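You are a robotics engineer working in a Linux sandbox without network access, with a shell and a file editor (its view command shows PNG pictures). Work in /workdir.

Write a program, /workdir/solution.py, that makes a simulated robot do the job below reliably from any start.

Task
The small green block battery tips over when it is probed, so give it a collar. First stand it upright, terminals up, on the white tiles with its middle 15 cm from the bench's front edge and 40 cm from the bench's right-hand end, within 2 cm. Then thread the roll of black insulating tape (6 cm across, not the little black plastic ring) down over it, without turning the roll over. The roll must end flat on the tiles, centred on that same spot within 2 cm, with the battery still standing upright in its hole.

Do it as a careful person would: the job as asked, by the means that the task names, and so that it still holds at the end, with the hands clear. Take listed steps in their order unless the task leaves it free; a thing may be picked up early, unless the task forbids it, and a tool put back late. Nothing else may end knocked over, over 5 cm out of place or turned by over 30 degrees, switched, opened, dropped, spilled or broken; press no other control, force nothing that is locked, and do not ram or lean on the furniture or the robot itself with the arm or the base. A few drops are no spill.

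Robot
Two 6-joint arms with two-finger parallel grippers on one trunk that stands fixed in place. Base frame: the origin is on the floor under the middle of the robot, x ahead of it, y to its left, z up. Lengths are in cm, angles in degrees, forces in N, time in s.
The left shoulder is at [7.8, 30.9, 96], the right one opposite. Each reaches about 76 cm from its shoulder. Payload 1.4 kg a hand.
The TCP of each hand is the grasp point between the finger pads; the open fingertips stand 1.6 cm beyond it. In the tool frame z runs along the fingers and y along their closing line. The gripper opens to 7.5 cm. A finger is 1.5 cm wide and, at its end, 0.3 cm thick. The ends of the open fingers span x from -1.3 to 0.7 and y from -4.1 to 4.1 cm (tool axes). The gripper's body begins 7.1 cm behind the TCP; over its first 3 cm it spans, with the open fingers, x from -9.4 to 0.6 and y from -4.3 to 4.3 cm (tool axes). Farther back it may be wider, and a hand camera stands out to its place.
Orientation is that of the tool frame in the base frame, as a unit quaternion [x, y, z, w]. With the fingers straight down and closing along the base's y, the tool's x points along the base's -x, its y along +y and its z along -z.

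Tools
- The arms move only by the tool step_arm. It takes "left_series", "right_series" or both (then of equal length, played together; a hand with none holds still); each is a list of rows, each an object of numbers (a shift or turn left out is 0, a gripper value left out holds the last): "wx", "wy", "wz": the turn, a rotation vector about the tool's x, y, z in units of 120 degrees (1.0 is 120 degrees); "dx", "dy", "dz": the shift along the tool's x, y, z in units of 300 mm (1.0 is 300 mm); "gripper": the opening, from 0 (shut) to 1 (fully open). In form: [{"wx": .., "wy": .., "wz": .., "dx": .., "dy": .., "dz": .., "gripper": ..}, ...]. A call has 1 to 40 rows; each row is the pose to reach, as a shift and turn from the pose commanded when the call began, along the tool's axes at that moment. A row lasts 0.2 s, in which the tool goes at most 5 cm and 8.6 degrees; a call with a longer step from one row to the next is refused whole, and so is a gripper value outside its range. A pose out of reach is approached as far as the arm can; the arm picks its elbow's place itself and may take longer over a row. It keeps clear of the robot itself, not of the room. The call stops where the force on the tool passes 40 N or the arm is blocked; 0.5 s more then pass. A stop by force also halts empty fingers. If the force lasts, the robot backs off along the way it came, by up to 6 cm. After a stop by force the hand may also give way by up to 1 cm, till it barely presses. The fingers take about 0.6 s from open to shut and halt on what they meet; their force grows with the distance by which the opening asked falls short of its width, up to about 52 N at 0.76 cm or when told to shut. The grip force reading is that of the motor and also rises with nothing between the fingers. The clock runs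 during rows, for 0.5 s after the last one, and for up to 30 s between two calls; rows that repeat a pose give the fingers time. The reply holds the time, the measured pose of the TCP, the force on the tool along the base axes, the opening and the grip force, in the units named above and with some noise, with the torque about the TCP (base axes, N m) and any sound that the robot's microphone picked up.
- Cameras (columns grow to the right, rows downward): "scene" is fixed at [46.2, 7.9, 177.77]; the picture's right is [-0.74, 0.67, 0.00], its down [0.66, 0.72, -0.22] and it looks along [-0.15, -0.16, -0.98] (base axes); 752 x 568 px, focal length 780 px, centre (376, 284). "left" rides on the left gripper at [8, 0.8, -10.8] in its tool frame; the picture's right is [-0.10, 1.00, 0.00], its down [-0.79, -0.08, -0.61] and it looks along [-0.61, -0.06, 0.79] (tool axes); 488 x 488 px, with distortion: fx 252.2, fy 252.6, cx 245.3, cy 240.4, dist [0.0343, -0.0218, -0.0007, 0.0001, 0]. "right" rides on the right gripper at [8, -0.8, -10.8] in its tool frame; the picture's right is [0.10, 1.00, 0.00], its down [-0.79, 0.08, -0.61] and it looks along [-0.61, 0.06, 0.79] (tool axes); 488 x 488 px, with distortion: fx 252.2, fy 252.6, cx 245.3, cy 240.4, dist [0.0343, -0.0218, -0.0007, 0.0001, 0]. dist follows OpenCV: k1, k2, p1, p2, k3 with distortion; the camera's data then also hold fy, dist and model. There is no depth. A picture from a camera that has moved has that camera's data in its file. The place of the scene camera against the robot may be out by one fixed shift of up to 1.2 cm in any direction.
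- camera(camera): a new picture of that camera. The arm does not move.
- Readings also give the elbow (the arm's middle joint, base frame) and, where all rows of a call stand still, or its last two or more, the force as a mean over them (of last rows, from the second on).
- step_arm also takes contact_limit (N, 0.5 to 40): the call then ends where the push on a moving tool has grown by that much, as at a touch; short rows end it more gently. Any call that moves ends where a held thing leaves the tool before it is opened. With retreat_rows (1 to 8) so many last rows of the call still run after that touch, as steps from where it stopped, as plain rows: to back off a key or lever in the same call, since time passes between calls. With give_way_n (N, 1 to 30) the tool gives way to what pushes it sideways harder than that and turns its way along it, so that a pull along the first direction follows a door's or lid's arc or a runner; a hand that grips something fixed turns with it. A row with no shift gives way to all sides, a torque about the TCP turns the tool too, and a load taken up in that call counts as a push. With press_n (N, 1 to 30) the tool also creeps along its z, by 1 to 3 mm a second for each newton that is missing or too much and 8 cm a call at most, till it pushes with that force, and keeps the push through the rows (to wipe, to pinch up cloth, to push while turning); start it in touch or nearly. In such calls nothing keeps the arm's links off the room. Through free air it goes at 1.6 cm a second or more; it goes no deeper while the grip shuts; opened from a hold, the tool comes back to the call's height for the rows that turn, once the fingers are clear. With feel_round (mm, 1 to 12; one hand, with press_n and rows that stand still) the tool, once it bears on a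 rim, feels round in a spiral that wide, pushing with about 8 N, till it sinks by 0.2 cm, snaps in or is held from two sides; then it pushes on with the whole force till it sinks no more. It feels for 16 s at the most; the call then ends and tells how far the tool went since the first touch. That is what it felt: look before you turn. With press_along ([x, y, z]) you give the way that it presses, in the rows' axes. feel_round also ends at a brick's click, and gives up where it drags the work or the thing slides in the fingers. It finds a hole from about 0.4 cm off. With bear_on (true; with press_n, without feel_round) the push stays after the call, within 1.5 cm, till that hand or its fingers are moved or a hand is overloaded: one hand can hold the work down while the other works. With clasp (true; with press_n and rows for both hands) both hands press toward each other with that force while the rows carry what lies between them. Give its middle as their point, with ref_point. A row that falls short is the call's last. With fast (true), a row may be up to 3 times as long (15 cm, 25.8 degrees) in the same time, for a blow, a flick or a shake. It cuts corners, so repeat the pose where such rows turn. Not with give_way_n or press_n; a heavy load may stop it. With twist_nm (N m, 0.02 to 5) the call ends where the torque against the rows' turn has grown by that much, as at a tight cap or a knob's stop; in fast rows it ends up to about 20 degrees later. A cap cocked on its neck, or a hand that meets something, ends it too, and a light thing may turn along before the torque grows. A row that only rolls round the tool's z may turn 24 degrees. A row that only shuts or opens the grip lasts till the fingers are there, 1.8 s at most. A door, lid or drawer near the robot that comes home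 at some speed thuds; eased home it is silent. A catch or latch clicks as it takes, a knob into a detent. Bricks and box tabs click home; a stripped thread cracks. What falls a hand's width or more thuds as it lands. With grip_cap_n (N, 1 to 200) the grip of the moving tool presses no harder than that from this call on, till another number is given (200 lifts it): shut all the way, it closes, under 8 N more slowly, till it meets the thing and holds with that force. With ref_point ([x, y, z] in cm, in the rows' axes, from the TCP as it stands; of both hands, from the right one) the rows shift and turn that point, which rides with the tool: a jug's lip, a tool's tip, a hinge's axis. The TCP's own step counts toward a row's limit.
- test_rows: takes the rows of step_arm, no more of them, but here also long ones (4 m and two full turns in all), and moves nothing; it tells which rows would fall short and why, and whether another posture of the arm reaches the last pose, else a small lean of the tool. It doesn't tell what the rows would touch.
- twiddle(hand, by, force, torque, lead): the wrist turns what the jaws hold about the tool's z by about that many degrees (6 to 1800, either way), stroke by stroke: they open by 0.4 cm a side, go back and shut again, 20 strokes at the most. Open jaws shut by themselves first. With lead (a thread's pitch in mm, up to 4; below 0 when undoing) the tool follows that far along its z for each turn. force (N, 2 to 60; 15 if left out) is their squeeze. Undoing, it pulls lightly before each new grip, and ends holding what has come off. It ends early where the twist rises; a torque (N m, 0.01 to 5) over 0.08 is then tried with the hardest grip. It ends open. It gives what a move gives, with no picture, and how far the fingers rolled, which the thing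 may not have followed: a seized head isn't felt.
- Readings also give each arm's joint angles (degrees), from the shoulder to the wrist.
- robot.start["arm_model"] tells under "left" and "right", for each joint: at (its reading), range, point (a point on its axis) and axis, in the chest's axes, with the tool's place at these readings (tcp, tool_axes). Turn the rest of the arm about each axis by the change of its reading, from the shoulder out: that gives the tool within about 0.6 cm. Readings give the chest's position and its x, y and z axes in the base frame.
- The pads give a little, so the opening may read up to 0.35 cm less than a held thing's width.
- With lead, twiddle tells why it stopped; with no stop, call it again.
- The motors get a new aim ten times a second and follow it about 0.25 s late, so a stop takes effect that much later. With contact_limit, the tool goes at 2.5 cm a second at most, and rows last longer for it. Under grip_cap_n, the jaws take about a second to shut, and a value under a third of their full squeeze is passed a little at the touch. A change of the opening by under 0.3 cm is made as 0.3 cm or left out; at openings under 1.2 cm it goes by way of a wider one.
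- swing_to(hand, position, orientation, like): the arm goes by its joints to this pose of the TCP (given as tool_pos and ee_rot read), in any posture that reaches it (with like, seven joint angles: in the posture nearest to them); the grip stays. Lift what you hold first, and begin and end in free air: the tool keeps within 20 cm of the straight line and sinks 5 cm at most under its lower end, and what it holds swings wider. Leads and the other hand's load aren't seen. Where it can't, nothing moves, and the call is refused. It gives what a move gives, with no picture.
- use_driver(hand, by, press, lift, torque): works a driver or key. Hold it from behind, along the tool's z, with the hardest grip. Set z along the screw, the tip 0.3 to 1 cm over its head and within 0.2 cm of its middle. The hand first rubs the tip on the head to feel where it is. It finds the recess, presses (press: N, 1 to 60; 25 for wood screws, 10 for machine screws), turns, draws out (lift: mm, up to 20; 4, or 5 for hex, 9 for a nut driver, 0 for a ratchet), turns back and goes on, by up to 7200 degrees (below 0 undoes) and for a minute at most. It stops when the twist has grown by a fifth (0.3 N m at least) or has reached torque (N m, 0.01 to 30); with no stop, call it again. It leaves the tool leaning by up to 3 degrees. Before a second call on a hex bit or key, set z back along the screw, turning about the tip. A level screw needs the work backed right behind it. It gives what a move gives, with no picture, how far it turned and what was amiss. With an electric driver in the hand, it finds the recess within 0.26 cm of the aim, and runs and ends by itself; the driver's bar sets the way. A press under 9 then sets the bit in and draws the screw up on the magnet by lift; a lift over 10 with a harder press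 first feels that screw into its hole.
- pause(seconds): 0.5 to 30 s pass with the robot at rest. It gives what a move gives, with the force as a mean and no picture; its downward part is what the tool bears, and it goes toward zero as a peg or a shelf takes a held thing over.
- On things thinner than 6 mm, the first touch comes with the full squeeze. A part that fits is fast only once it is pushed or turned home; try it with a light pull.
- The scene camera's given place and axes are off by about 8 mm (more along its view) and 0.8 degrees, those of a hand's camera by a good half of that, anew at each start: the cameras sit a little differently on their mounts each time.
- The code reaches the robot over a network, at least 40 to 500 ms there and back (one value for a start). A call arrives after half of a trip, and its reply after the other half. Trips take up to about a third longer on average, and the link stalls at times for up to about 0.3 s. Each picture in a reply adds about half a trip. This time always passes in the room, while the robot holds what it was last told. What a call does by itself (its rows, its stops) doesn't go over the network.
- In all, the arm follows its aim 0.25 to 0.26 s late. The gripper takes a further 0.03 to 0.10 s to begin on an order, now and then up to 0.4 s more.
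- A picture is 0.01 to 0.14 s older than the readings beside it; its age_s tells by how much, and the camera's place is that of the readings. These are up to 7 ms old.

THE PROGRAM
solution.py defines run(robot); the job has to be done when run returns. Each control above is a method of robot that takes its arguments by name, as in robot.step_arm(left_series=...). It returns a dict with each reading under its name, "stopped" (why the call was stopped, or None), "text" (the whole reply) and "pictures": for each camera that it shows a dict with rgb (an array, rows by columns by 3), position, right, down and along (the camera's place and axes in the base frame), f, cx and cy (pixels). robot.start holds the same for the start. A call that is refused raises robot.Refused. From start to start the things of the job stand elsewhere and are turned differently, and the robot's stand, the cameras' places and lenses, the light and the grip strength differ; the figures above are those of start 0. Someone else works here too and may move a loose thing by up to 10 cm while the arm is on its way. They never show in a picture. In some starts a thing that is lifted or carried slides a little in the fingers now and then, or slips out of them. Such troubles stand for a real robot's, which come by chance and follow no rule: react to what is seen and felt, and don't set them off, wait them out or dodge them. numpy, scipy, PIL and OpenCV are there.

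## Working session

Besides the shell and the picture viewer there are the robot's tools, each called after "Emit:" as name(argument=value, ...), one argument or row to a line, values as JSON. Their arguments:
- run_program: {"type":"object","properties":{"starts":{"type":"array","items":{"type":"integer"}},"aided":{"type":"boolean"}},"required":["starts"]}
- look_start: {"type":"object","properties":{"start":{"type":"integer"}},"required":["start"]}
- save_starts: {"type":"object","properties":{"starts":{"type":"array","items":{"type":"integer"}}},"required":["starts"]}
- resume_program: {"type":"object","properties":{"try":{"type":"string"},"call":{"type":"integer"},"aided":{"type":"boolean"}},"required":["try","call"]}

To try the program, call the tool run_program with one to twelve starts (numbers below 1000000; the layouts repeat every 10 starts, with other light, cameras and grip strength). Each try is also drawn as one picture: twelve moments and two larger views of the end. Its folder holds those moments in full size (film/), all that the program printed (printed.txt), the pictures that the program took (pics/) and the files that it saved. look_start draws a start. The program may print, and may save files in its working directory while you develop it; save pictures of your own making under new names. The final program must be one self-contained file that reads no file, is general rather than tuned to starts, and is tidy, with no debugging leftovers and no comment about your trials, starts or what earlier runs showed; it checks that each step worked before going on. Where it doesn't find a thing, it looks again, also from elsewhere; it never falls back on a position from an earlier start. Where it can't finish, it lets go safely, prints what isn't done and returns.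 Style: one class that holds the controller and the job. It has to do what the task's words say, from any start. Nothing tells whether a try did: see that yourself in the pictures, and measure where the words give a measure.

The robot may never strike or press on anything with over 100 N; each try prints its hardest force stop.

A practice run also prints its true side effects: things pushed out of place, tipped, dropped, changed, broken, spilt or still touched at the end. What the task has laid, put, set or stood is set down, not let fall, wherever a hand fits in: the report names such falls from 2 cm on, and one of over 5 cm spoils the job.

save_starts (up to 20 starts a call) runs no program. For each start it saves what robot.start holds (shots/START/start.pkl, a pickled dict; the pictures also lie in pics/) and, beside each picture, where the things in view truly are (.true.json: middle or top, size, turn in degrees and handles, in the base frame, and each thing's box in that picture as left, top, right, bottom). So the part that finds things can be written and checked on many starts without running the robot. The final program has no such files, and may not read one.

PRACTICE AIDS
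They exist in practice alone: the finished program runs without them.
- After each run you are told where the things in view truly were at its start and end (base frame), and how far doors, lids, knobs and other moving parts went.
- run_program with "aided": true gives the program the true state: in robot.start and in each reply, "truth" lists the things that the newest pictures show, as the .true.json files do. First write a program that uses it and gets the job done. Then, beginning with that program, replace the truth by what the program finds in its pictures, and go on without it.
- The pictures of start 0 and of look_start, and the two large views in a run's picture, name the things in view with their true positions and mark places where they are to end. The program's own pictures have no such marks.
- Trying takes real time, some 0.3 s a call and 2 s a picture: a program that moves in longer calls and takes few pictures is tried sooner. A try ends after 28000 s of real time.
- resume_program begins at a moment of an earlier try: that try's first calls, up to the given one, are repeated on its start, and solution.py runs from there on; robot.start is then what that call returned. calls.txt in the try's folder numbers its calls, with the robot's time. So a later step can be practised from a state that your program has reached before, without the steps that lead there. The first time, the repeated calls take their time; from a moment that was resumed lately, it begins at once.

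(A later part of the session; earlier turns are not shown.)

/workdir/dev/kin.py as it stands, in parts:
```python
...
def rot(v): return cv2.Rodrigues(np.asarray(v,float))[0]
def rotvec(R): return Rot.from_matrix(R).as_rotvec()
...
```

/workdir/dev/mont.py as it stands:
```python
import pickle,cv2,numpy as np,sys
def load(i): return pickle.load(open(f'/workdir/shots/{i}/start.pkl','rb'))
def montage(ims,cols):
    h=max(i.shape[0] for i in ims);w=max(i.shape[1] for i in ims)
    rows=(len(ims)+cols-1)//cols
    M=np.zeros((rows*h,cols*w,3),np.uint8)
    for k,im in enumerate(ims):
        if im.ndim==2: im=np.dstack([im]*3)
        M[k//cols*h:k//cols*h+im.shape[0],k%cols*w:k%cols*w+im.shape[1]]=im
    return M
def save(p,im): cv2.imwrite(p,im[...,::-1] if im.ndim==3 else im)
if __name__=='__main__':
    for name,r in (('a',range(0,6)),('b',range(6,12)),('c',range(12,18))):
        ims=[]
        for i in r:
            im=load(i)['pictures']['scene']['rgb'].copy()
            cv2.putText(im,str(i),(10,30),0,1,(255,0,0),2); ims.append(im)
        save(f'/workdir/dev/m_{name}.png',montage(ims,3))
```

Emit:
run_program(
  starts=[0],
  aided=true,
)

```text
start 0: the program ran to its end; ended at 59 s after 81 calls; force stops 0; side effects: none; picture: runs/003_start0/film.png
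truly, at the start (base frame, cm): green block battery middle [45.4, 1.9, 82.0], turned 59.0 degrees; tiled bench top [83.8, 35.5, 79.6], turned -90.0 degrees; insulating tape middle [43.2, -19.6, 80.5], turned -95.0 degrees; black plastic ring middle [56.6, 7.4, 80.0], turned -90.0 degrees; black test lead middle [68.8, -20.8, 79.9]
truly, at the end (base frame, cm): green block battery middle [45.4, 1.9, 82.0], turned 59.0 degrees; insulating tape middle [43.2, -19.6, 80.5], turned -95.0 degrees; black plastic ring middle [56.6, 7.4, 80.0], turned -90.0 degrees; black test probe middle [68.3, 10.1, 80.2], turned 91.0 degrees; red test probe middle [71.9, 8.6, 80.2], turned 87.0 degrees; black test lead middle [68.8, -20.8, 79.9]; blue test lead middle [71.5, -21.3, 79.9]; green main board middle [95.0, 3.0, 83.4], turned -93.0 degrees; multimeter range dial middle [81.3, -30.3, 83.8], turned to 0.0 degrees (shut -120.0, open 80.0); orange power board middle [95.5, 3.9, 81.2], turned -92.0 degrees; solder spool middle [92.1, -14.6, 82.2], turned -65.0 degrees
truly, parts that move: multimeter range dial turns from -120 (shut) to 80 (open) degrees: 0 at the start, 0 to 0 on the way, 0 at the end; multimeter zero knob turns from -90 (shut) to 90 (open) degrees: -60 at the start, -60 to -60 on the way, -60 at the end
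2] 40.0
cmd [ 0.2 -0.   0. ] got [ 0.25 -0.18  0.45] [30.8, 56.4, 0.0, 36.5, 56.5, 90.2, 0.7] [-8.4, 5.1, -2.3] 40.8
cmd [ 0.4 -0.   0. ] got [ 0.43 -0.21  0.46] [30.8, 57.5, 0.0, 34.3, 57.6, 90.2, 0.7] [-7.4, 3.8, -2.6] 41.6
cmd [ 0.6 -0.   0. ] got [ 0.53 -0.2   0.48] [30.8, 58.3, 0.0, 32.8, 58.3, 90.2, 0.7] [-10.1, 6.1, -2.9] 42.4
cmd [ 0.8 -0.   0. ] got [ 0.79 -0.15  0.51] [30.8, 60.0, 0.0, 29.4, 60.0, 90.2, 0.6] [-6.2, 4.6, -0.8] 43.2
cmd [ 1. -0.  0.] got [ 1.   -0.16  0.53] [30.8, 61.8, 0.0, 25.8, 61.8, 90.2, 0.6] [-4.3, 2.8, -0.6] 44.1
cmd [ 0.8 -0.   0. ] got [ 0.73 -0.13 -0.35] [30.8, 60.8, 0.0, 29.6, 59.9, 90.2, 0.6] [-8.0, 4.3, -2.2] 44.9
cmd [ 0.6 -0.   0. ] got [ 0.54 -0.14 -0.81] [30.8, 60.3, 0.0, 31.6, 59.0, 90.2, 0.6] [6.8, -4.3, 0.6] 45.7
cmd [ 0.4 -0.   0. ] got [ 0.28 -0.17 -0.83] [30.8, 59.3, 0.0, 33.4, 58.3, 90.2, 0.6] [10.8, -6.7, 1.6] 46.5
cmd [ 0.2 -0.   0. ] got [ 0.12 -0.14 -0.84] [30.8, 58.2, 0.0, 35.5, 57.4, 90.2, 0.6] [6.8, -5.1, 1.2] 47.4
cmd [ 0. -0.  0.] got [-0.12 -0.13 -0.89] [30.8, 56.9, 0.0, 38.0, 56.2, 90.2, 0.6] [7.6, -4.4, 0.6] 48.2
cmd [-0.2 -0.   0. ] got [-0.37 -0.17 -0.81] [30.8, 55.8, 0.0, 40.0, 55.3, 90.2, 0.6] [6.7, -4.7, 1.6] 49.0
cmd [-0.4 -0.   0. ] got [-0.52 -0.16 -0.89] [30.8, 55.1, 0.0, 41.3, 54.7, 90.2, 0.6] [6.8, -4.6, 1.0] 49.8
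cmd [-0.6 -0.   0. ] got [-0.74 -0.15 -0.79] [30.8, 54.1, 0.0, 43.1, 53.9, 90.2, 0.6] [7.0, -4.6, 2.0] 50.6
cmd [-0.6 -0.  -0.4] got [-0.75 -0.16 -1.3 ] [30.8, 53.9, 0.0, 44.7, 52.6, 90.2, 0.6] [7.6, -5.1, 1.0] 51.4
cmd [-0.6 -0.  -0.8] got [-0.8  -0.13 -1.6 ] [30.8, 53.6, 0.0, 45.8, 51.8, 90.2, 0.6] [-2.6, 1.3, -0.7] 52.3
cmd [-0.6 -0.  -1.2] got [-0.67 -0.11 -1.77] [30.8, 53.6, 0.0, 46.4, 50.9, 90.2, 0.6] [5.3, -4.0, 1.0] 53.1
cmd [-0.6 -0.  -1.6] got [-0.77 -0.12 -2.37] [30.8, 53.4, 0.0, 47.9, 49.8, 90.2, 0.6] [6.2, -3.7, 1.0] 54.0
cmd [-0.6 -0.  -2. ] got [-0.65 -0.13 -2.57] [30.8, 53.4, 0.0, 48.4, 48.9, 90.2, 0.6] [5.8, -3.1, 1.3] 54.8
cmd [-0.6 -0.  -1.6] got [-0.71 -0.12 -2.59] [30.8, 53.5, 0.0, 48.3, 49.2, 90.2, 0.6] [-0.6, 0.2, -1.9] 55.6
cmd [-0.6 -0.  -1.2] got [-0.74 -0.12 -2.36] [30.8, 53.5, 0.0, 47.8, 49.8, 90.2, 0.6] [-0.8, 0.5, -1.7] 56.4
cmd [-0.6 -0.  -0.8] got [-0.55 -0.11 -1.57] [30.8, 53.6, 0.0, 46.0, 51.0, 90.2, 0.6] [-1.0, 0.2, -2.2] 57.2
cmd [-0.6 -0.  -0.4] got [-0.69 -0.07 -1.23] [30.7, 53.6, 0.0, 45.1, 52.1, 90.2, 0.6] [-8.3, 3.9, -3.3] 58.0
cmd [-0.6 -0.  -0. ] got [-0.63 -0.12 -0.7 ] [30.8, 53.6, 0.0, 44.1, 52.9, 90.2, 0.6] [2.1, -1.2, -1.2] 58.8
```

```bash
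cd /workdir; ls runs/003_start0 runs/003_start0/pics | head -70; head -80 runs/003_start0/printed.txt | cut -c1-230; python3 - <<'E'
import sys;sys.path.insert(0,'dev')
from mont import *
L=pickle.load(open('runs/003_start0/log.pkl','rb'))
ims={'right':[],'left':[],'scene':[]}
for i,(n,k,r) in enumerate(L):
    if n=='start':continue
    for c,p in r['pictures'].items():
        im=p['rgb'].copy();cv2.putText(im,str(i),(10,30),0,1,(255,0,0),2);ims[c].append(im)
print({k:len(v) for k,v in ims.items()})
save('dev/m_a.png',montage(ims['right'][:12],4));save('dev/m_b.png',montage(ims['left'][:8],4))
E
```

```text
runs/003_start0:
calls.txt
film
film.png
log.pkl
pics
printed.txt
solution.py

runs/003_start0/pics:
000_left.json
000_left.png
000_right.json
000_right.png
000_scene.json
000_scene.png
002_right.json
002_right.png
004_right.json
004_right.png
006_right.json
006_right.png
009_right.json
009_right.png
012_right.json
012_right.png
014_right.json
014_right.png
016_right.json
016_right.png
018_right.json
018_right.png
019_scene.json
019_scene.png
023_right.json
023_right.png
025_right.json
025_right.png
028_left.json
028_left.png
030_left.json
030_left.png
032_left.json
032_left.png
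034_left.json
034_left.png
036_left.json
036_left.png
039_left.json
039_left.png
040_scene.json
040_scene.png
042_left.json
042_left.png
dict_keys(['stopped', 'text', 'time_s', 'left_tool_pos', 'left_ee_rot', 'left_contact_force', 'left_wrist_torque', 'left_finger_gap', 'left_grip_force', 'left_joint angles', 'left_elbow', 'right_tool_pos', 'right_ee_rot', 'right_c
right (38, -25, 100) 0 0 t 1.0 err [-0.1   0.02  0.11] [ 0.23 -0.57 -0.11] [7.8, 20.8, 0.0, 74.9, 83.6, 89.9, 7.9] [-6.8, -0.2, -3.7] None []
taken dict_keys(['stopped', 'text', 'taken', 'truth', 'pictures'])
right (45, -20, 105) 0 15 t 2.3 err [ 0.01 -0.07  0.25] [ 0.21 -0.4   0.14] [14.3, 30.4, 0.0, 48.0, 86.6, 93.6, 13.7] [1.0, -1.2, 1.8] None []
right (45, -35, 100) 0 10 t 3.5 err [ 0.14 -0.25 -0.56] [-0.07  0.6  -0.47] [-7.3, 29.9, 0.0, 62.5, 78.3, 89.0, -6.8] [3.5, -0.8, -0.4] None []
refused (38, -15, 103) 90 0 it found no way there; nothing moved
right (50, -15, 100) 20 25 t 4.8 err [-0.16  0.26  0.28] [ 0.35 -0.3   0.48] [19.0, 30.5, 0.0, 61.5, 62.6, 89.2, -1.2] [0.9, 1.0, 0.1] None []
right (53, 0, 98) 30 35 t 6.0 err [-0.27  0.28  0.43] [ 0.08 -0.35  0.52] [33.2, 45.7, 0.0, 44.0, 55.0, 91.6, 2.2] [-11.6, -6.2, -3.6] None []
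right (55, 1, 90) 30 30 t 7.1 err [-0.13  0.08 -0.45] [-0.22  0.17  0.2 ] [32.7, 59.8, 0.0, 36.4, 54.1, 91.3, 2.2] [7.9, 5.1, -0.1] None []
right (43.2, -19.6, 92) 15 30 t 8.9 err [-0.04  0.02 -0.27] [-0.34  0.62  0.16] [15.9, 9.8, 0.0, 110.5, 30.4, 90.5, 0.6] [5.3, 2.5, 0.1] None []
right (43.2, -19.6, 87) 15 30 t 10.0 err [0.19 0.11 0.51] [-0.03 -0.66  0.08] [15.9, 12.8, 0.0, 117.6, 19.1, 90.5, 0.6] [0.2, 1.3, 2.6] None []
time_s: 11.5
left_tool_pos: [27.9, 43.76, 99.91]
left_ee_rot: [-0.001, 1.0, 0.005, 0.0]
left_contact_force: [-0.2, 0.4, -0.4]
left_mean force: [-0.21, 0.06, -0.11]
left_wrist_torque: [0.03, 0.01, 0.0]
left_finger_gap: 7.5
left_grip_force: 0.1
left_joint angles: [-27.3, 5.2, 0.0, 94.8, 79.7, 90.5, -27.2]
left_elbow: [9.89, 32.01, 122.3]
right_tool_pos: [43.33, -19.53, 87.41]
right_ee_rot: [-0.127, 0.957, 0.033, 0.26]
right_contact_force: [-1.2, -0.7, 1.0]
right_mean force: [-0.88, 0.05, 1.37]
right_wrist_torque: [0.0, 0.02, -0.06]
right_finger_gap: 0.0
right_grip_force: 40.1
right_joint angles: [15.9, 12.9, 0.0, 117.6, 19.1, 90.6, 0.6]
right_elbow: [13.59, -27.81, 121.71]
right joints allow a turn about the tool's z of: [120.0, -120.0]
chest position: [0.01, -0.01, 96.0]
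chest axes: [[1.0, 0.0, 0.0], [0.0, 1.0, 0.0], [0.0, 0.0, 1.0]] []
right (43.2, -19.6, 100) 15 30 t 13.8 err [ 0.   -0.01 -0.22] [-0.11 -0.05  0.07] [15.7, 7.0, 0.0, 95.4, 47.6, 90.4, 0.5] [-1.9, 0.0, -3.7] None []
right (35, -25, 100) 0 0 t 14.9 err [-0.21  0.    0.07] [-0.11 -0.34  0.57] [8.7, 13.9, 0.0, 84.2, 81.6, 90.1, 8.1] [-5.5, -1.6, -3.3] None []
left (40, 30, 103) 0 5 t 16.2 err [-0.09  0.1   0.15] [ 0.   -0.39 -0.11] [-0.2, 21.7, 0.0, 66.0, 86.9, 90.0, -0.3] [-6.5, -0.5, -4.7] None []
left (48, 15, 103) -20 22 t 17.4 err [-0.27 -0.12  0.1 ] [-0.04 -0.13 -0.42] [19.9, 31.1, 0.0, 53.1, 73.7, 89.8, -0.4] [-0.1, -1.3, 0.7] None []
left (53, 1, 98) -30 35 t 18.6 err [-0.31 -0.06 -0.06] [ 0.18  0.33 -0.38] [32.1, 43.9, 0.0, 48.0, 53.5, 90.9, 1.3] [-1.2, -0.4, 0.1] None []
left (55, 1, 90) -30 30 t 19.7 err [-0.29  0.02 -0.25] [0.4  0.64 0.07] [30.8, 54.9, 0.0, 45.1, 50.8, 90.5, 0.7] [-2.7, 1.3, -1.2] None []
left (45.4, 1.9, 92) -30 30 t 21.1 err [ 0.1  -0.05 -0.27] [ 0.01  0.57 -0.42] [35.9, 31.0, 0.0, 81.5, 38.1, 92.5, 4.8] [6.0, -3.7, 1.3] None []
left (45.4, 1.9, 88) -30 30 t 22.1 err [ 0.21 -0.17  0.88] [-0.78 -0.57 -0.43] [35.9, 31.6, 0.0, 87.6, 30.0, 92.5, 4.9] [-0.1, 0.1, 3.5] None []
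left (50, 10, 92) -70 30 t 23.6 err [0.07 0.06 0.37] [ 0.14 -0.61  0.32] [20.4, 35.4, 0.0, 72.1, 51.3, 68.1, -45.3] [-1.8, 1.2, -0.4] None []
left (55, 1, 92) -30 30 t 25.1 err [-0.09  0.01  0.49] [-0.39 -0.19 -0.58] [30.6, 55.1, 0.0, 38.8, 55.7, 89.8, 0.2] [-11.8, 7.5, -3.3] None []
cmd [-0.   0.2  0. ] got [-0.09  0.05  0.52] [30.5, 55.0, 0.0, 38.9, 55.7, 89.8, 0.2] [-5.7, 3.6, -1.6] 25.9
cmd [-0.   0.4  0. ] got [-0.07  0.17  0.51] [30.4, 55.0, 0.0, 38.8, 55.7, 89.8, 0.1] [-5.6, 2.3, -0.9] 26.8
cmd [0.  0.6 0. ] got [-0.06  0.34  0.47] [30.2, 55.1, 0.0, 38.7, 55.7, 89.7, 0.0] [-7.9, 3.2, -1.6] 27.6
cmd [-0.   0.8  0. ] got [-0.01  0.6   0.46] [30.0, 55.3, 0.0, 38.5, 55.7, 89.7, -0.1] [-7.1, 4.0, -2.3] 28.4
cmd [-0.  1.  0.] got [0.01 0.86 0.44] [29.7, 55.3, 0.0, 38.4, 55.8, 89.8, -0.3] [-13.6, 6.1, -3.2] 29.2
cmd [0.  1.2 0. ] got [0.02 0.99 0.46] [29.6, 55.3, 0.0, 38.4, 55.8, 89.7, -0.4] [-3.1, 1.7, -0.1] 30.0
cmd [0. 1. 0.] got [0.02 0.94 0.44] [29.6, 55.4, 0.0, 38.4, 55.8, 89.7, -0.4] [-5.7, 3.6, -1.2] 30.8
cmd [0.  0.8 0. ] got [0.01 0.81 0.45] [29.7, 55.3, 0.0, 38.4, 55.8, 89.8, -0.3] [-3.2, 1.8, -1.4] 31.6
cmd [0.  0.6 0. ] got [0.03 0.71 0.47] [29.9, 55.3, 0.0, 38.4, 55.7, 89.8, -0.3] [-1.0, 2.0, 0.0] 32.4
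cmd [0.  0.4 0. ] got [0.   0.64 0.44] [30.0, 55.4, 0.0, 38.4, 55.8, 89.8, -0.2] [-9.7, 5.6, -2.1] 33.2
cmd [0.  0.2 0. ] got [0.   0.37 0.41] [30.2, 55.4, 0.0, 38.4, 55.8, 89.8, 0.0] [-8.8, 5.9, -2.2] 34.1
cmd [ 0. -0.  0.] got [0.02 0.21 0.41] [30.4, 55.4, 0.0, 38.4, 55.8, 89.9, 0.1] [-7.8, 5.4, -2.2] 35.0
cmd [ 0.  -0.2  0. ] got [ 0.   -0.02  0.45] [30.6, 55.3, 0.0, 38.5, 55.7, 90.0, 0.3] [-2.6, 1.7, 0.3] 35.8
cmd [ 0.  -0.4  0. ] got [ 0.01 -0.33  0.44] [30.9, 55.4, 0.0, 38.4, 55.8, 90.2, 0.6] [-2.0, 2.0, -0.8] 36.6
cmd [ 0.  -0.6  0. ] got [ 0.01 -0.49  0.41] [31.1, 55.4, 0.0, 38.4, 55.8, 90.3, 0.8] [-10.1, 6.6, -2.9] 37.5
cmd [ 0.  -0.4  0. ] got [ 0.02 -0.47  0.52] [31.1, 55.4, 0.0, 38.2, 55.9, 90.2, 0.7] [0.7, -0.3, 0.1] 38.4
cmd [ 0.  -0.2  0. ] got [ 0.03 -0.34  0.47] [31.0, 55.5, 0.0, 38.0, 56.0, 90.2, 0.7] [-7.5, 4.8, -1.0] 39.2
cmd [ 0. -0.  0.] got [ 0.05 -0.19  0.48] [30.8, 55.5, 0.0, 38.0, 56.0, 90.2, 0.7] [-3.1, 1.8, 0.2] 40.0
cmd [ 0.2 -0.   0. ] got [ 0.25 -0.18  0.45] [30.8, 56.4, 0.0, 36.5, 56.5, 90.2, 0.7] [-8.4, 5.1, -2.3] 40.8
cmd [ 0.4 -0.   0. ] got [ 0.43 -0.21  0.46] [30.8, 57.5, 0.0, 34.3, 57.6, 90.2, 0.7] [-7.4, 3.8, -2.6] 41.6
cmd [ 0.6 -0.   0. ] got [ 0.53 -0.2   0.48] [30.8, 58.3, 0.0, 32.8, 58.3, 90.2, 0.7] [-10.1, 6.1, -2.9] 42.4
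cmd [ 0.8 -0.   0. ] got [ 0.79 -0.15  0.51] [30.8, 60.0, 0.0, 29.4, 60.0, 90.2, 0.6] [-6.2, 4.6, -0.8] 43.2
cmd [ 1. -0.  0.] got [ 1.   -0.16  0.53] [30.8, 61.8, 0.0, 25.8, 61.8, 90.2, 0.6] [-4.3, 2.8, -0.6] 44.1
cmd [ 0.8 -0.   0. ] got [ 0.73 -0.13 -0.35] [30.8, 60.8, 0.0, 29.6, 59.9, 90.2, 0.6] [-8.0, 4.3, -2.2] 44.9
cmd [ 0.6 -0.   0. ] got [ 0.54 -0.14 -0.81] [30.8, 60.3, 0.0, 31.6, 59.0, 90.2, 0.6] [6.8, -4.3, 0.6] 45.7
cmd [ 0.4 -0.   0. ] got [ 0.28 -0.17 -0.83] [30.8, 59.3, 0.0, 33.4, 58.3, 90.2, 0.6] [10.8, -6.7, 1.6] 46.5
cmd [ 0.2 -0.   0. ] got [ 0.12 -0.14 -0.84] [30.8, 58.2, 0.0, 35.5, 57.4, 90.2, 0.6] [6.8, -5.1, 1.2] 47.4
cmd [ 0. -0.  0.] got [-0.12 -0.13 -0.89] [30.8, 56.9, 0.0, 38.0, 56.2, 90.2, 0.6] [7.6, -4.4, 0.6] 48.2
cmd [-0.2 -0.   0. ] got [-0.37 -0.17 -0.81] [30.8, 55.8, 0.0, 40.0, 55.3, 90.2, 0.6] [6.7, -4.7, 1.6] 49.0
cmd [-0.4 -0.   0. ] got [-0.52 -0.16 -0.89] [30.8, 55.1, 0.0, 41.3, 54.7, 90.2, 0.6] [6.8, -4.6, 1.0] 49.8
cmd [-0.6 -0.   0. ] got [-0.74 -0.15 -0.79] [30.8, 54.1, 0.0, 43.1, 53.9, 90.2, 0.6] [7.0, -4.6, 2.0] 50.6
cmd [-0.6 -0.  -0.4] got [-0.75 -0.16 -1.3 ] [30.8, 53.9, 0.0, 44.7, 52.6, 90.2, 0.6] [7.6, -5.1, 1.0] 51.4
cmd [-0.6 -0.  -0.8] got [-0.8  -0.13 -1.6 ] [30.8, 53.6, 0.0, 45.8, 51.8, 90.2, 0.6] [-2.6, 1.3, -0.7] 52.3
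cmd [-0.6 -0.  -1.2] got [-0.67 -0.11 -1.77] [30.8, 53.6, 0.0, 46.4, 50.9, 90.2, 0.6] [5.3, -4.0, 1.0] 53.1
cmd [-0.6 -0.  -1.6] got [-0.77 -0.12 -2.37] [30.8, 53.4, 0.0, 47.9, 49.8, 90.2, 0.6] [6.2, -3.7, 1.0] 54.0
cmd [-0.6 -0.  -2. ] got [-0.65 -0.13 -2.57] [30.8, 53.4, 0.0, 48.4, 48.9, 90.2, 0.6] [5.8, -3.1, 1.3] 54.8
cmd [-0.6 -0.  -1.6] got [-0.71 -0.12 -2.59] [30.8, 53.5, 0.0, 48.3, 49.2, 90.2, 0.6] [-0.6, 0.2, -1.9] 55.6
{'right': 10, 'left': 7, 'scene': 2}
```

View /workdir/dev/m_a.png

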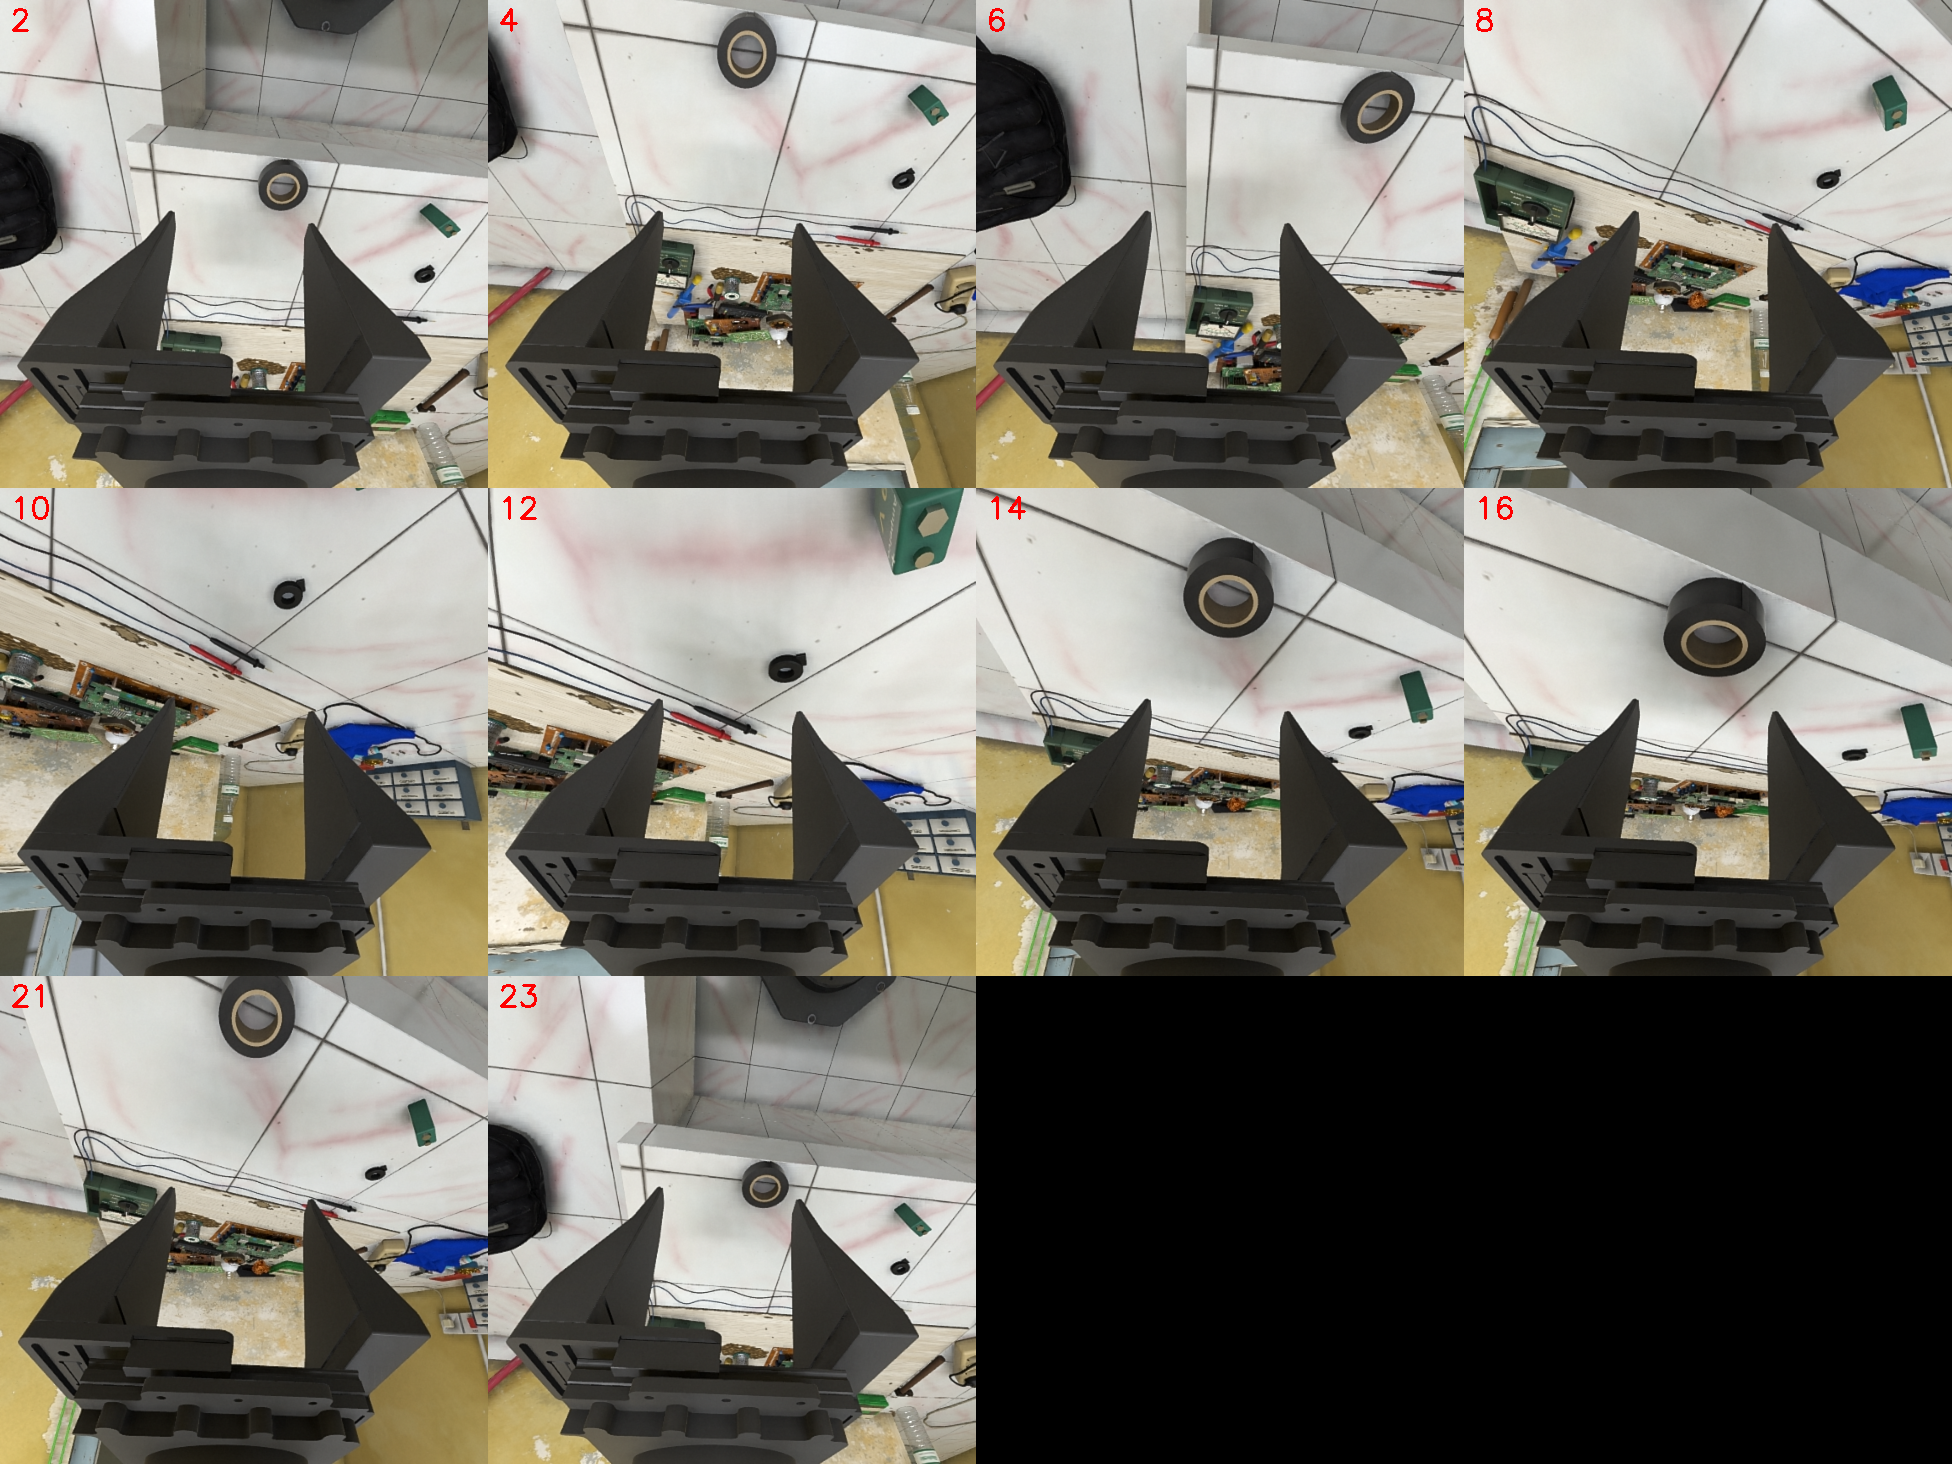

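View /workdir/dev/m_b.png

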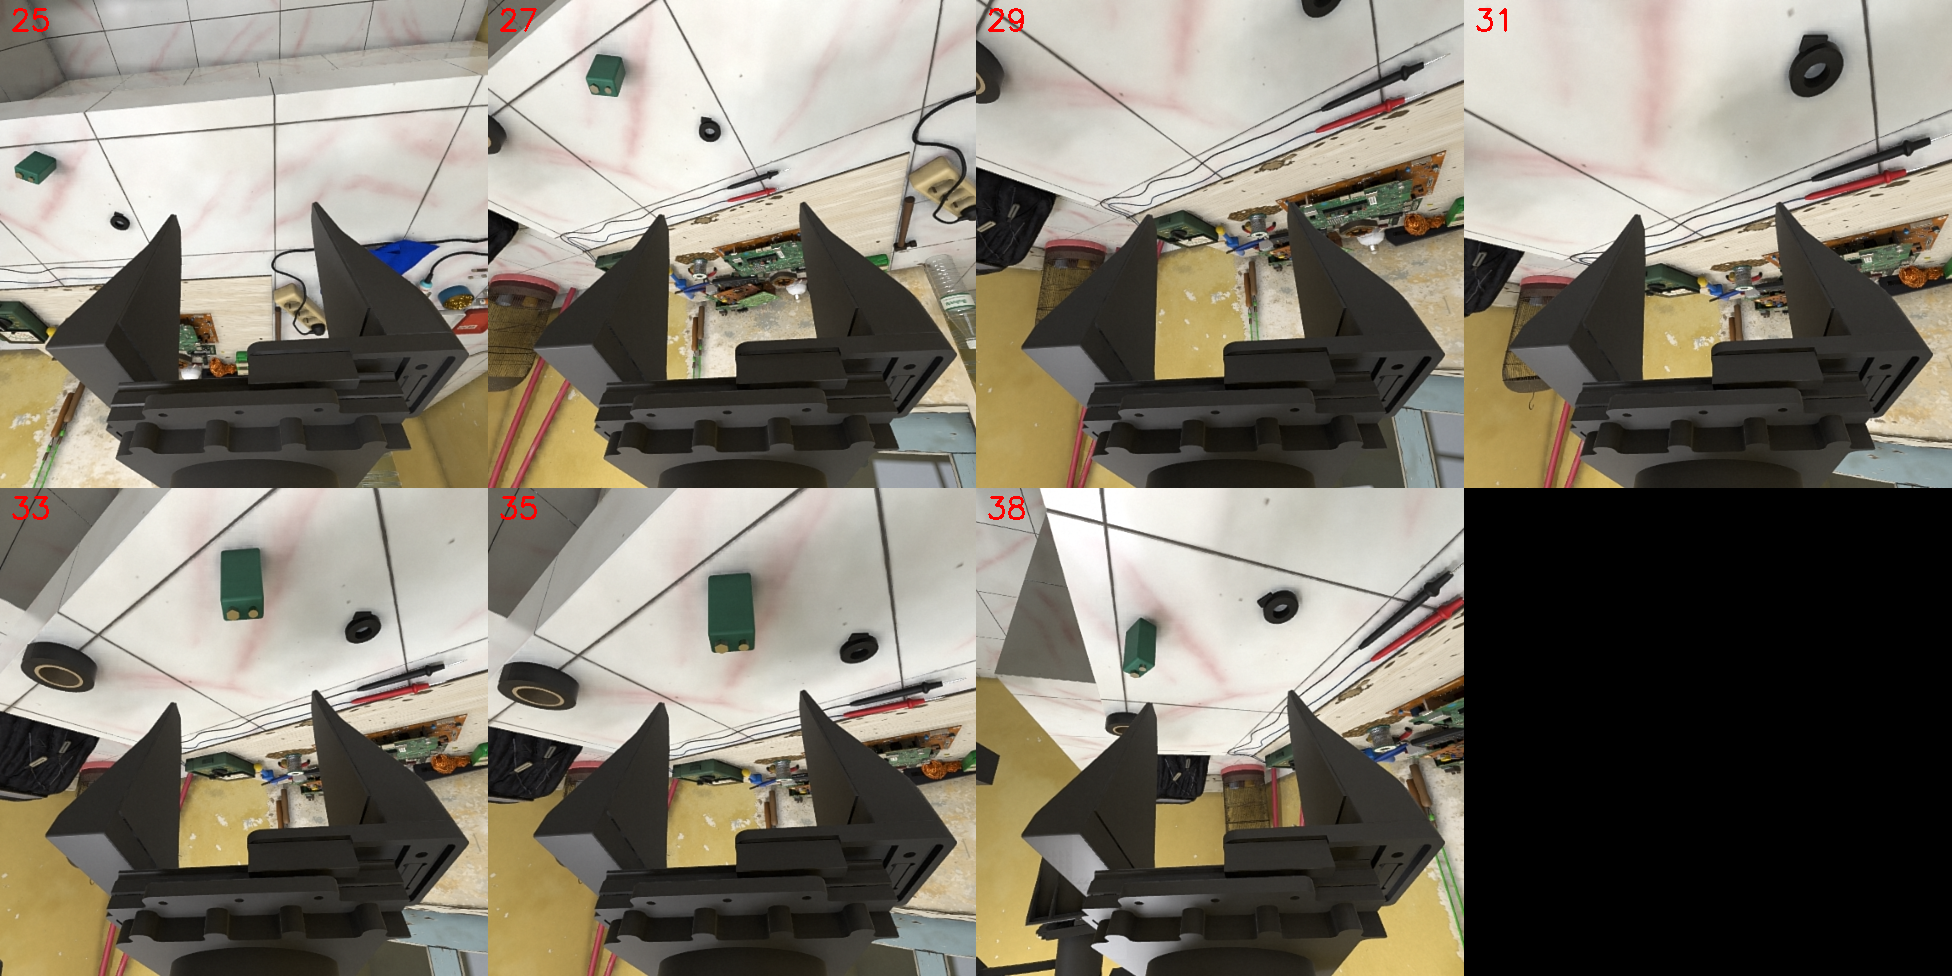

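```bash
cd /workdir; cat > dev/vis.py <<'E'
import numpy as np,cv2,pickle
from kin import rot,rotvec,Rot
from mont import montage,save
from scipy.optimize import least_squares
class Cam:
    def __init__(s,p):
        s.rgb=p['rgb'];s.p=np.array(p['position'],float);R=np.array([p['right'],p['down'],p['along']],float).T
        u,_,v=np.linalg.svd(R);s.R=u@v
        s.K=np.array([[p['f'],0,p['cx']],[0,p.get('fy',p['f']),p['cy']],[0,0,1.]]);s.d=np.array(p.get('dist',np.zeros(5)),float)
    def proj(s,P):
        c=(np.asarray(P,float)-s.p)@s.R
        z=np.maximum(c[...,2],1e-3);x=c[...,0]/z;y=c[...,1]/z
        r2=np.minimum(x*x+y*y,2.5);k1,k2,p1,p2,k3=s.d;g=1+r2*(k1+r2*(k2+r2*k3))
        return np.stack([s.K[0,0]*(x*g+2*p1*x*y+p2*(r2+2*x*x))+s.K[0,2],s.K[1,1]*(y*g+p1*(r2+2*y*y)+2*p2*x*y)+s.K[1,2]],-1)
    def norm(s,uv):
        n=cv2.undistortPoints(np.asarray(uv,float).reshape(-1,1,2),s.K,s.d).reshape(-1,2)
        return np.c_[n,np.ones(len(n))]
    def ortho(s,x0,x1,y0,y1,z=79.6,res=0.1):
        X,Y=np.meshgrid(np.arange(x1,x0,-res),np.arange(y1,y0,-res),indexing='ij')
        uv=s.proj(np.stack([X,Y,X*0+z],-1)).astype(np.float32)
        return cv2.remap(s.rgb,uv[...,0],uv[...,1],cv2.INTER_LINEAR)
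def segs(c,minlen=25):
    g=cv2.cvtColor(cv2.undistort(c.rgb,c.K,c.d),cv2.COLOR_RGB2GRAY)
    L=cv2.createLineSegmentDetector().detect(g)[0].reshape(-1,2,2)
    L=L[np.linalg.norm(L[:,0]-L[:,1],axis=1)>minlen]
    return L
def manhattan(c,hand=True):
    L=segs(c)
    if hand: L=L[L[:,:,1].max(1)<205]
    Ki=np.linalg.inv(c.K);a=np.c_[L[:,0],np.ones(len(L))]@Ki.T;b=np.c_[L[:,1],np.ones(len(L))]@Ki.T
    a/=np.linalg.norm(a,axis=1)[:,None];b/=np.linalg.norm(b,axis=1)[:,None]
    n=np.cross(a,b);ln=np.linalg.norm(n,axis=1);n/=ln[:,None];px=np.linalg.norm(L[:,0]-L[:,1],axis=1)
    R=c.R.copy()
    for tol in (.1,.07,.05,.03,.02,.01,.01):
        N=n@R.T;k=np.abs(N).argmin(1);e=N[np.arange(len(N)),k]
        w=(px/50)**2/(1+(e/tol)**2)**2
        J=np.cross(N,np.eye(3)[k])
        H=(J*w[:,None]).T@J+1e-3*np.eye(3)
        R=rot(-np.linalg.solve(H,(J*w[:,None]).T@e))@R
    return R,np.linalg.eigvalsh(H)
E
cat > dev/t1.py <<'E'
from vis import *
np.set_printoptions(precision=2,suppress=True,linewidth=200)
L=pickle.load(open('/workdir/runs/003_start0/log.pkl','rb'))
ims=[]
for i,(n,k,r) in enumerate(L):
    if n!='camera': st=r
    for h,p in r['pictures'].items():
        c=Cam(p);R,ev=manhattan(c,h!='scene')
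        w=np.degrees(rotvec(R@c.R.T))
        T=Rot.from_quat(st[h+'_ee_rot']).as_matrix() if h!='scene' else np.eye(3)
        print(i,h,w,'tool',T.T@w,ev,st.get(h+'_joint angles'))
        c.R=R
        if i in(0,2,4,6,17,25,27) and len(ims)<8:
            o=c.ortho(30,75,-45,30,res=0.125)
            for x in (40.05,): cv2.line(o,(0,int((75-x)*8)),(999,int((75-x)*8)),(255,0,0))
            for y in (-39,): cv2.line(o,(int((30-y)*8),0),(int((30-y)*8),999),(255,0,0))
            for x,y in ((45.4,1.9),(43.2,-19.6),(56.6,7.4)): cv2.drawMarker(o,(int((30-y)*8),int((75-x)*8)),(255,255,0),0,10)
            cv2.putText(o,f'{i}{h}',(10,30),0,1,(255,0,0),2);ims.append(o)
save('/workdir/dev/m_a.png',montage(ims,3))
E
cd dev; python3 t1.py
```

```text
0 scene [0.73 0.59 0.21] tool [0.73 0.59 0.21] [  9.65  37.96 437.14] None
0 right [-0.75  1.4   0.84] tool [ 0.75  1.41 -0.83] [ 2.84  9.24 60.15] [26.8, 8.3, 0.0, 90.9, 80.6, 89.6, 26.8]
0 left [7.51 4.11 4.3 ] tool [-7.52  4.13 -4.26] [ 0.99  4.78 92.16] [-27.4, 5.2, 0.0, 94.8, 79.7, 90.5, -27.2]
2 right [ 0.14 -5.    0.73] tool [-0.15 -5.   -0.75] [ 1.46 64.47 72.26] [7.8, 20.8, 0.0, 74.9, 83.6, 89.9, 7.9]
4 right [-16.28   8.42  -2.85] tool [16.44  8.45 -1.54] [ 0.3  27.95 34.24] [14.3, 30.4, 0.0, 48.0, 86.6, 93.6, 13.7]
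6 right [0.56 3.93 0.45] tool [-0.6   3.93 -0.36] [ 1.91 15.16 48.14] [-7.3, 29.9, 0.0, 62.5, 78.3, 89.0, -6.8]
8 right [-1.01  1.31  1.04] tool [-0.01  1.58 -1.15] [ 2.92 11.   67.11] [19.0, 30.5, 0.0, 61.5, 62.6, 89.2, -1.2]
10 right [-1.84  1.36  1.07] tool [ 0.11  2.1  -1.39] [ 1.57 23.22 70.85] [33.2, 45.7, 0.0, 44.0, 55.0, 91.6, 2.2]
12 right [-4.77  2.25  1.02] tool [ 2.09  4.34 -2.37] [ 0.33  3.7  10.39] [32.7, 59.8, 0.0, 36.4, 54.1, 91.3, 2.2]
14 right [-0.54  1.88  1.15] tool [-0.54  1.95 -1.02] [ 0.96 11.04 76.92] [15.9, 9.8, 0.0, 110.5, 30.4, 90.5, 0.6]
16 right [-0.64  1.76  1.12] tool [-0.44  1.86 -1.05] [ 1.52  6.06 56.59] [15.9, 12.8, 0.0, 117.6, 19.1, 90.5, 0.6]
17 scene [0.71 0.64 0.21] tool [0.71 0.64 0.21] [ 10.95  38.36 479.15] None
21 right [-0.5   1.83  1.11] tool [-0.55  1.9  -0.96] [ 6.58 11.57 71.28] [15.7, 7.0, 0.0, 95.4, 47.6, 90.4, 0.5]
23 right [0.25 1.51 0.95] tool [-0.27  1.51 -0.95] [ 2.39  4.69 61.7 ] [8.7, 13.9, 0.0, 84.2, 81.6, 90.1, 8.1]
25 left [-0.26 -0.    0.97] tool [ 0.17 -0.   -0.99] [ 1.4  13.06 99.33] [-0.2, 21.7, 0.0, 66.0, 86.9, 90.0, -0.3]
27 left [-0.94 -0.78  0.57] tool [ 0.35 -1.06 -0.76] [ 4.5 12.4 80.7] [19.9, 31.1, 0.0, 53.1, 73.7, 89.8, -0.4]
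29 left [-1.02 -0.17  0.3 ] tool [ 0.48 -0.66 -0.69] [ 2.09 26.85 72.59] [32.1, 43.9, 0.0, 48.0, 53.5, 90.9, 1.3]
31 left [-1.9  -0.36  0.54] tool [ 1.02 -1.26 -1.19] [ 4.31  7.48 22.37] [30.8, 54.9, 0.0, 45.1, 50.8, 90.5, 0.7]
33 left [-0.97 -0.17  0.64] tool [ 0.35 -0.64 -0.92] [ 4.53  7.97 65.4 ] [35.9, 31.0, 0.0, 81.5, 38.1, 92.5, 4.8]
35 left [-0.65 -0.43  0.74] tool [-0.08 -0.71 -0.81] [ 3.76  5.52 84.18] [35.9, 31.6, 0.0, 87.6, 30.0, 92.5, 4.9]
36 scene [0.71 0.59 0.22] tool [0.71 0.59 0.22] [  9.88  35.33 325.72] None
38 left [-0.45 -0.21  0.95] tool [-0.52 -0.48 -0.8 ] [ 9.02 18.17 98.64] [20.4, 35.4, 0.0, 72.1, 51.3, 68.1, -45.3]
```

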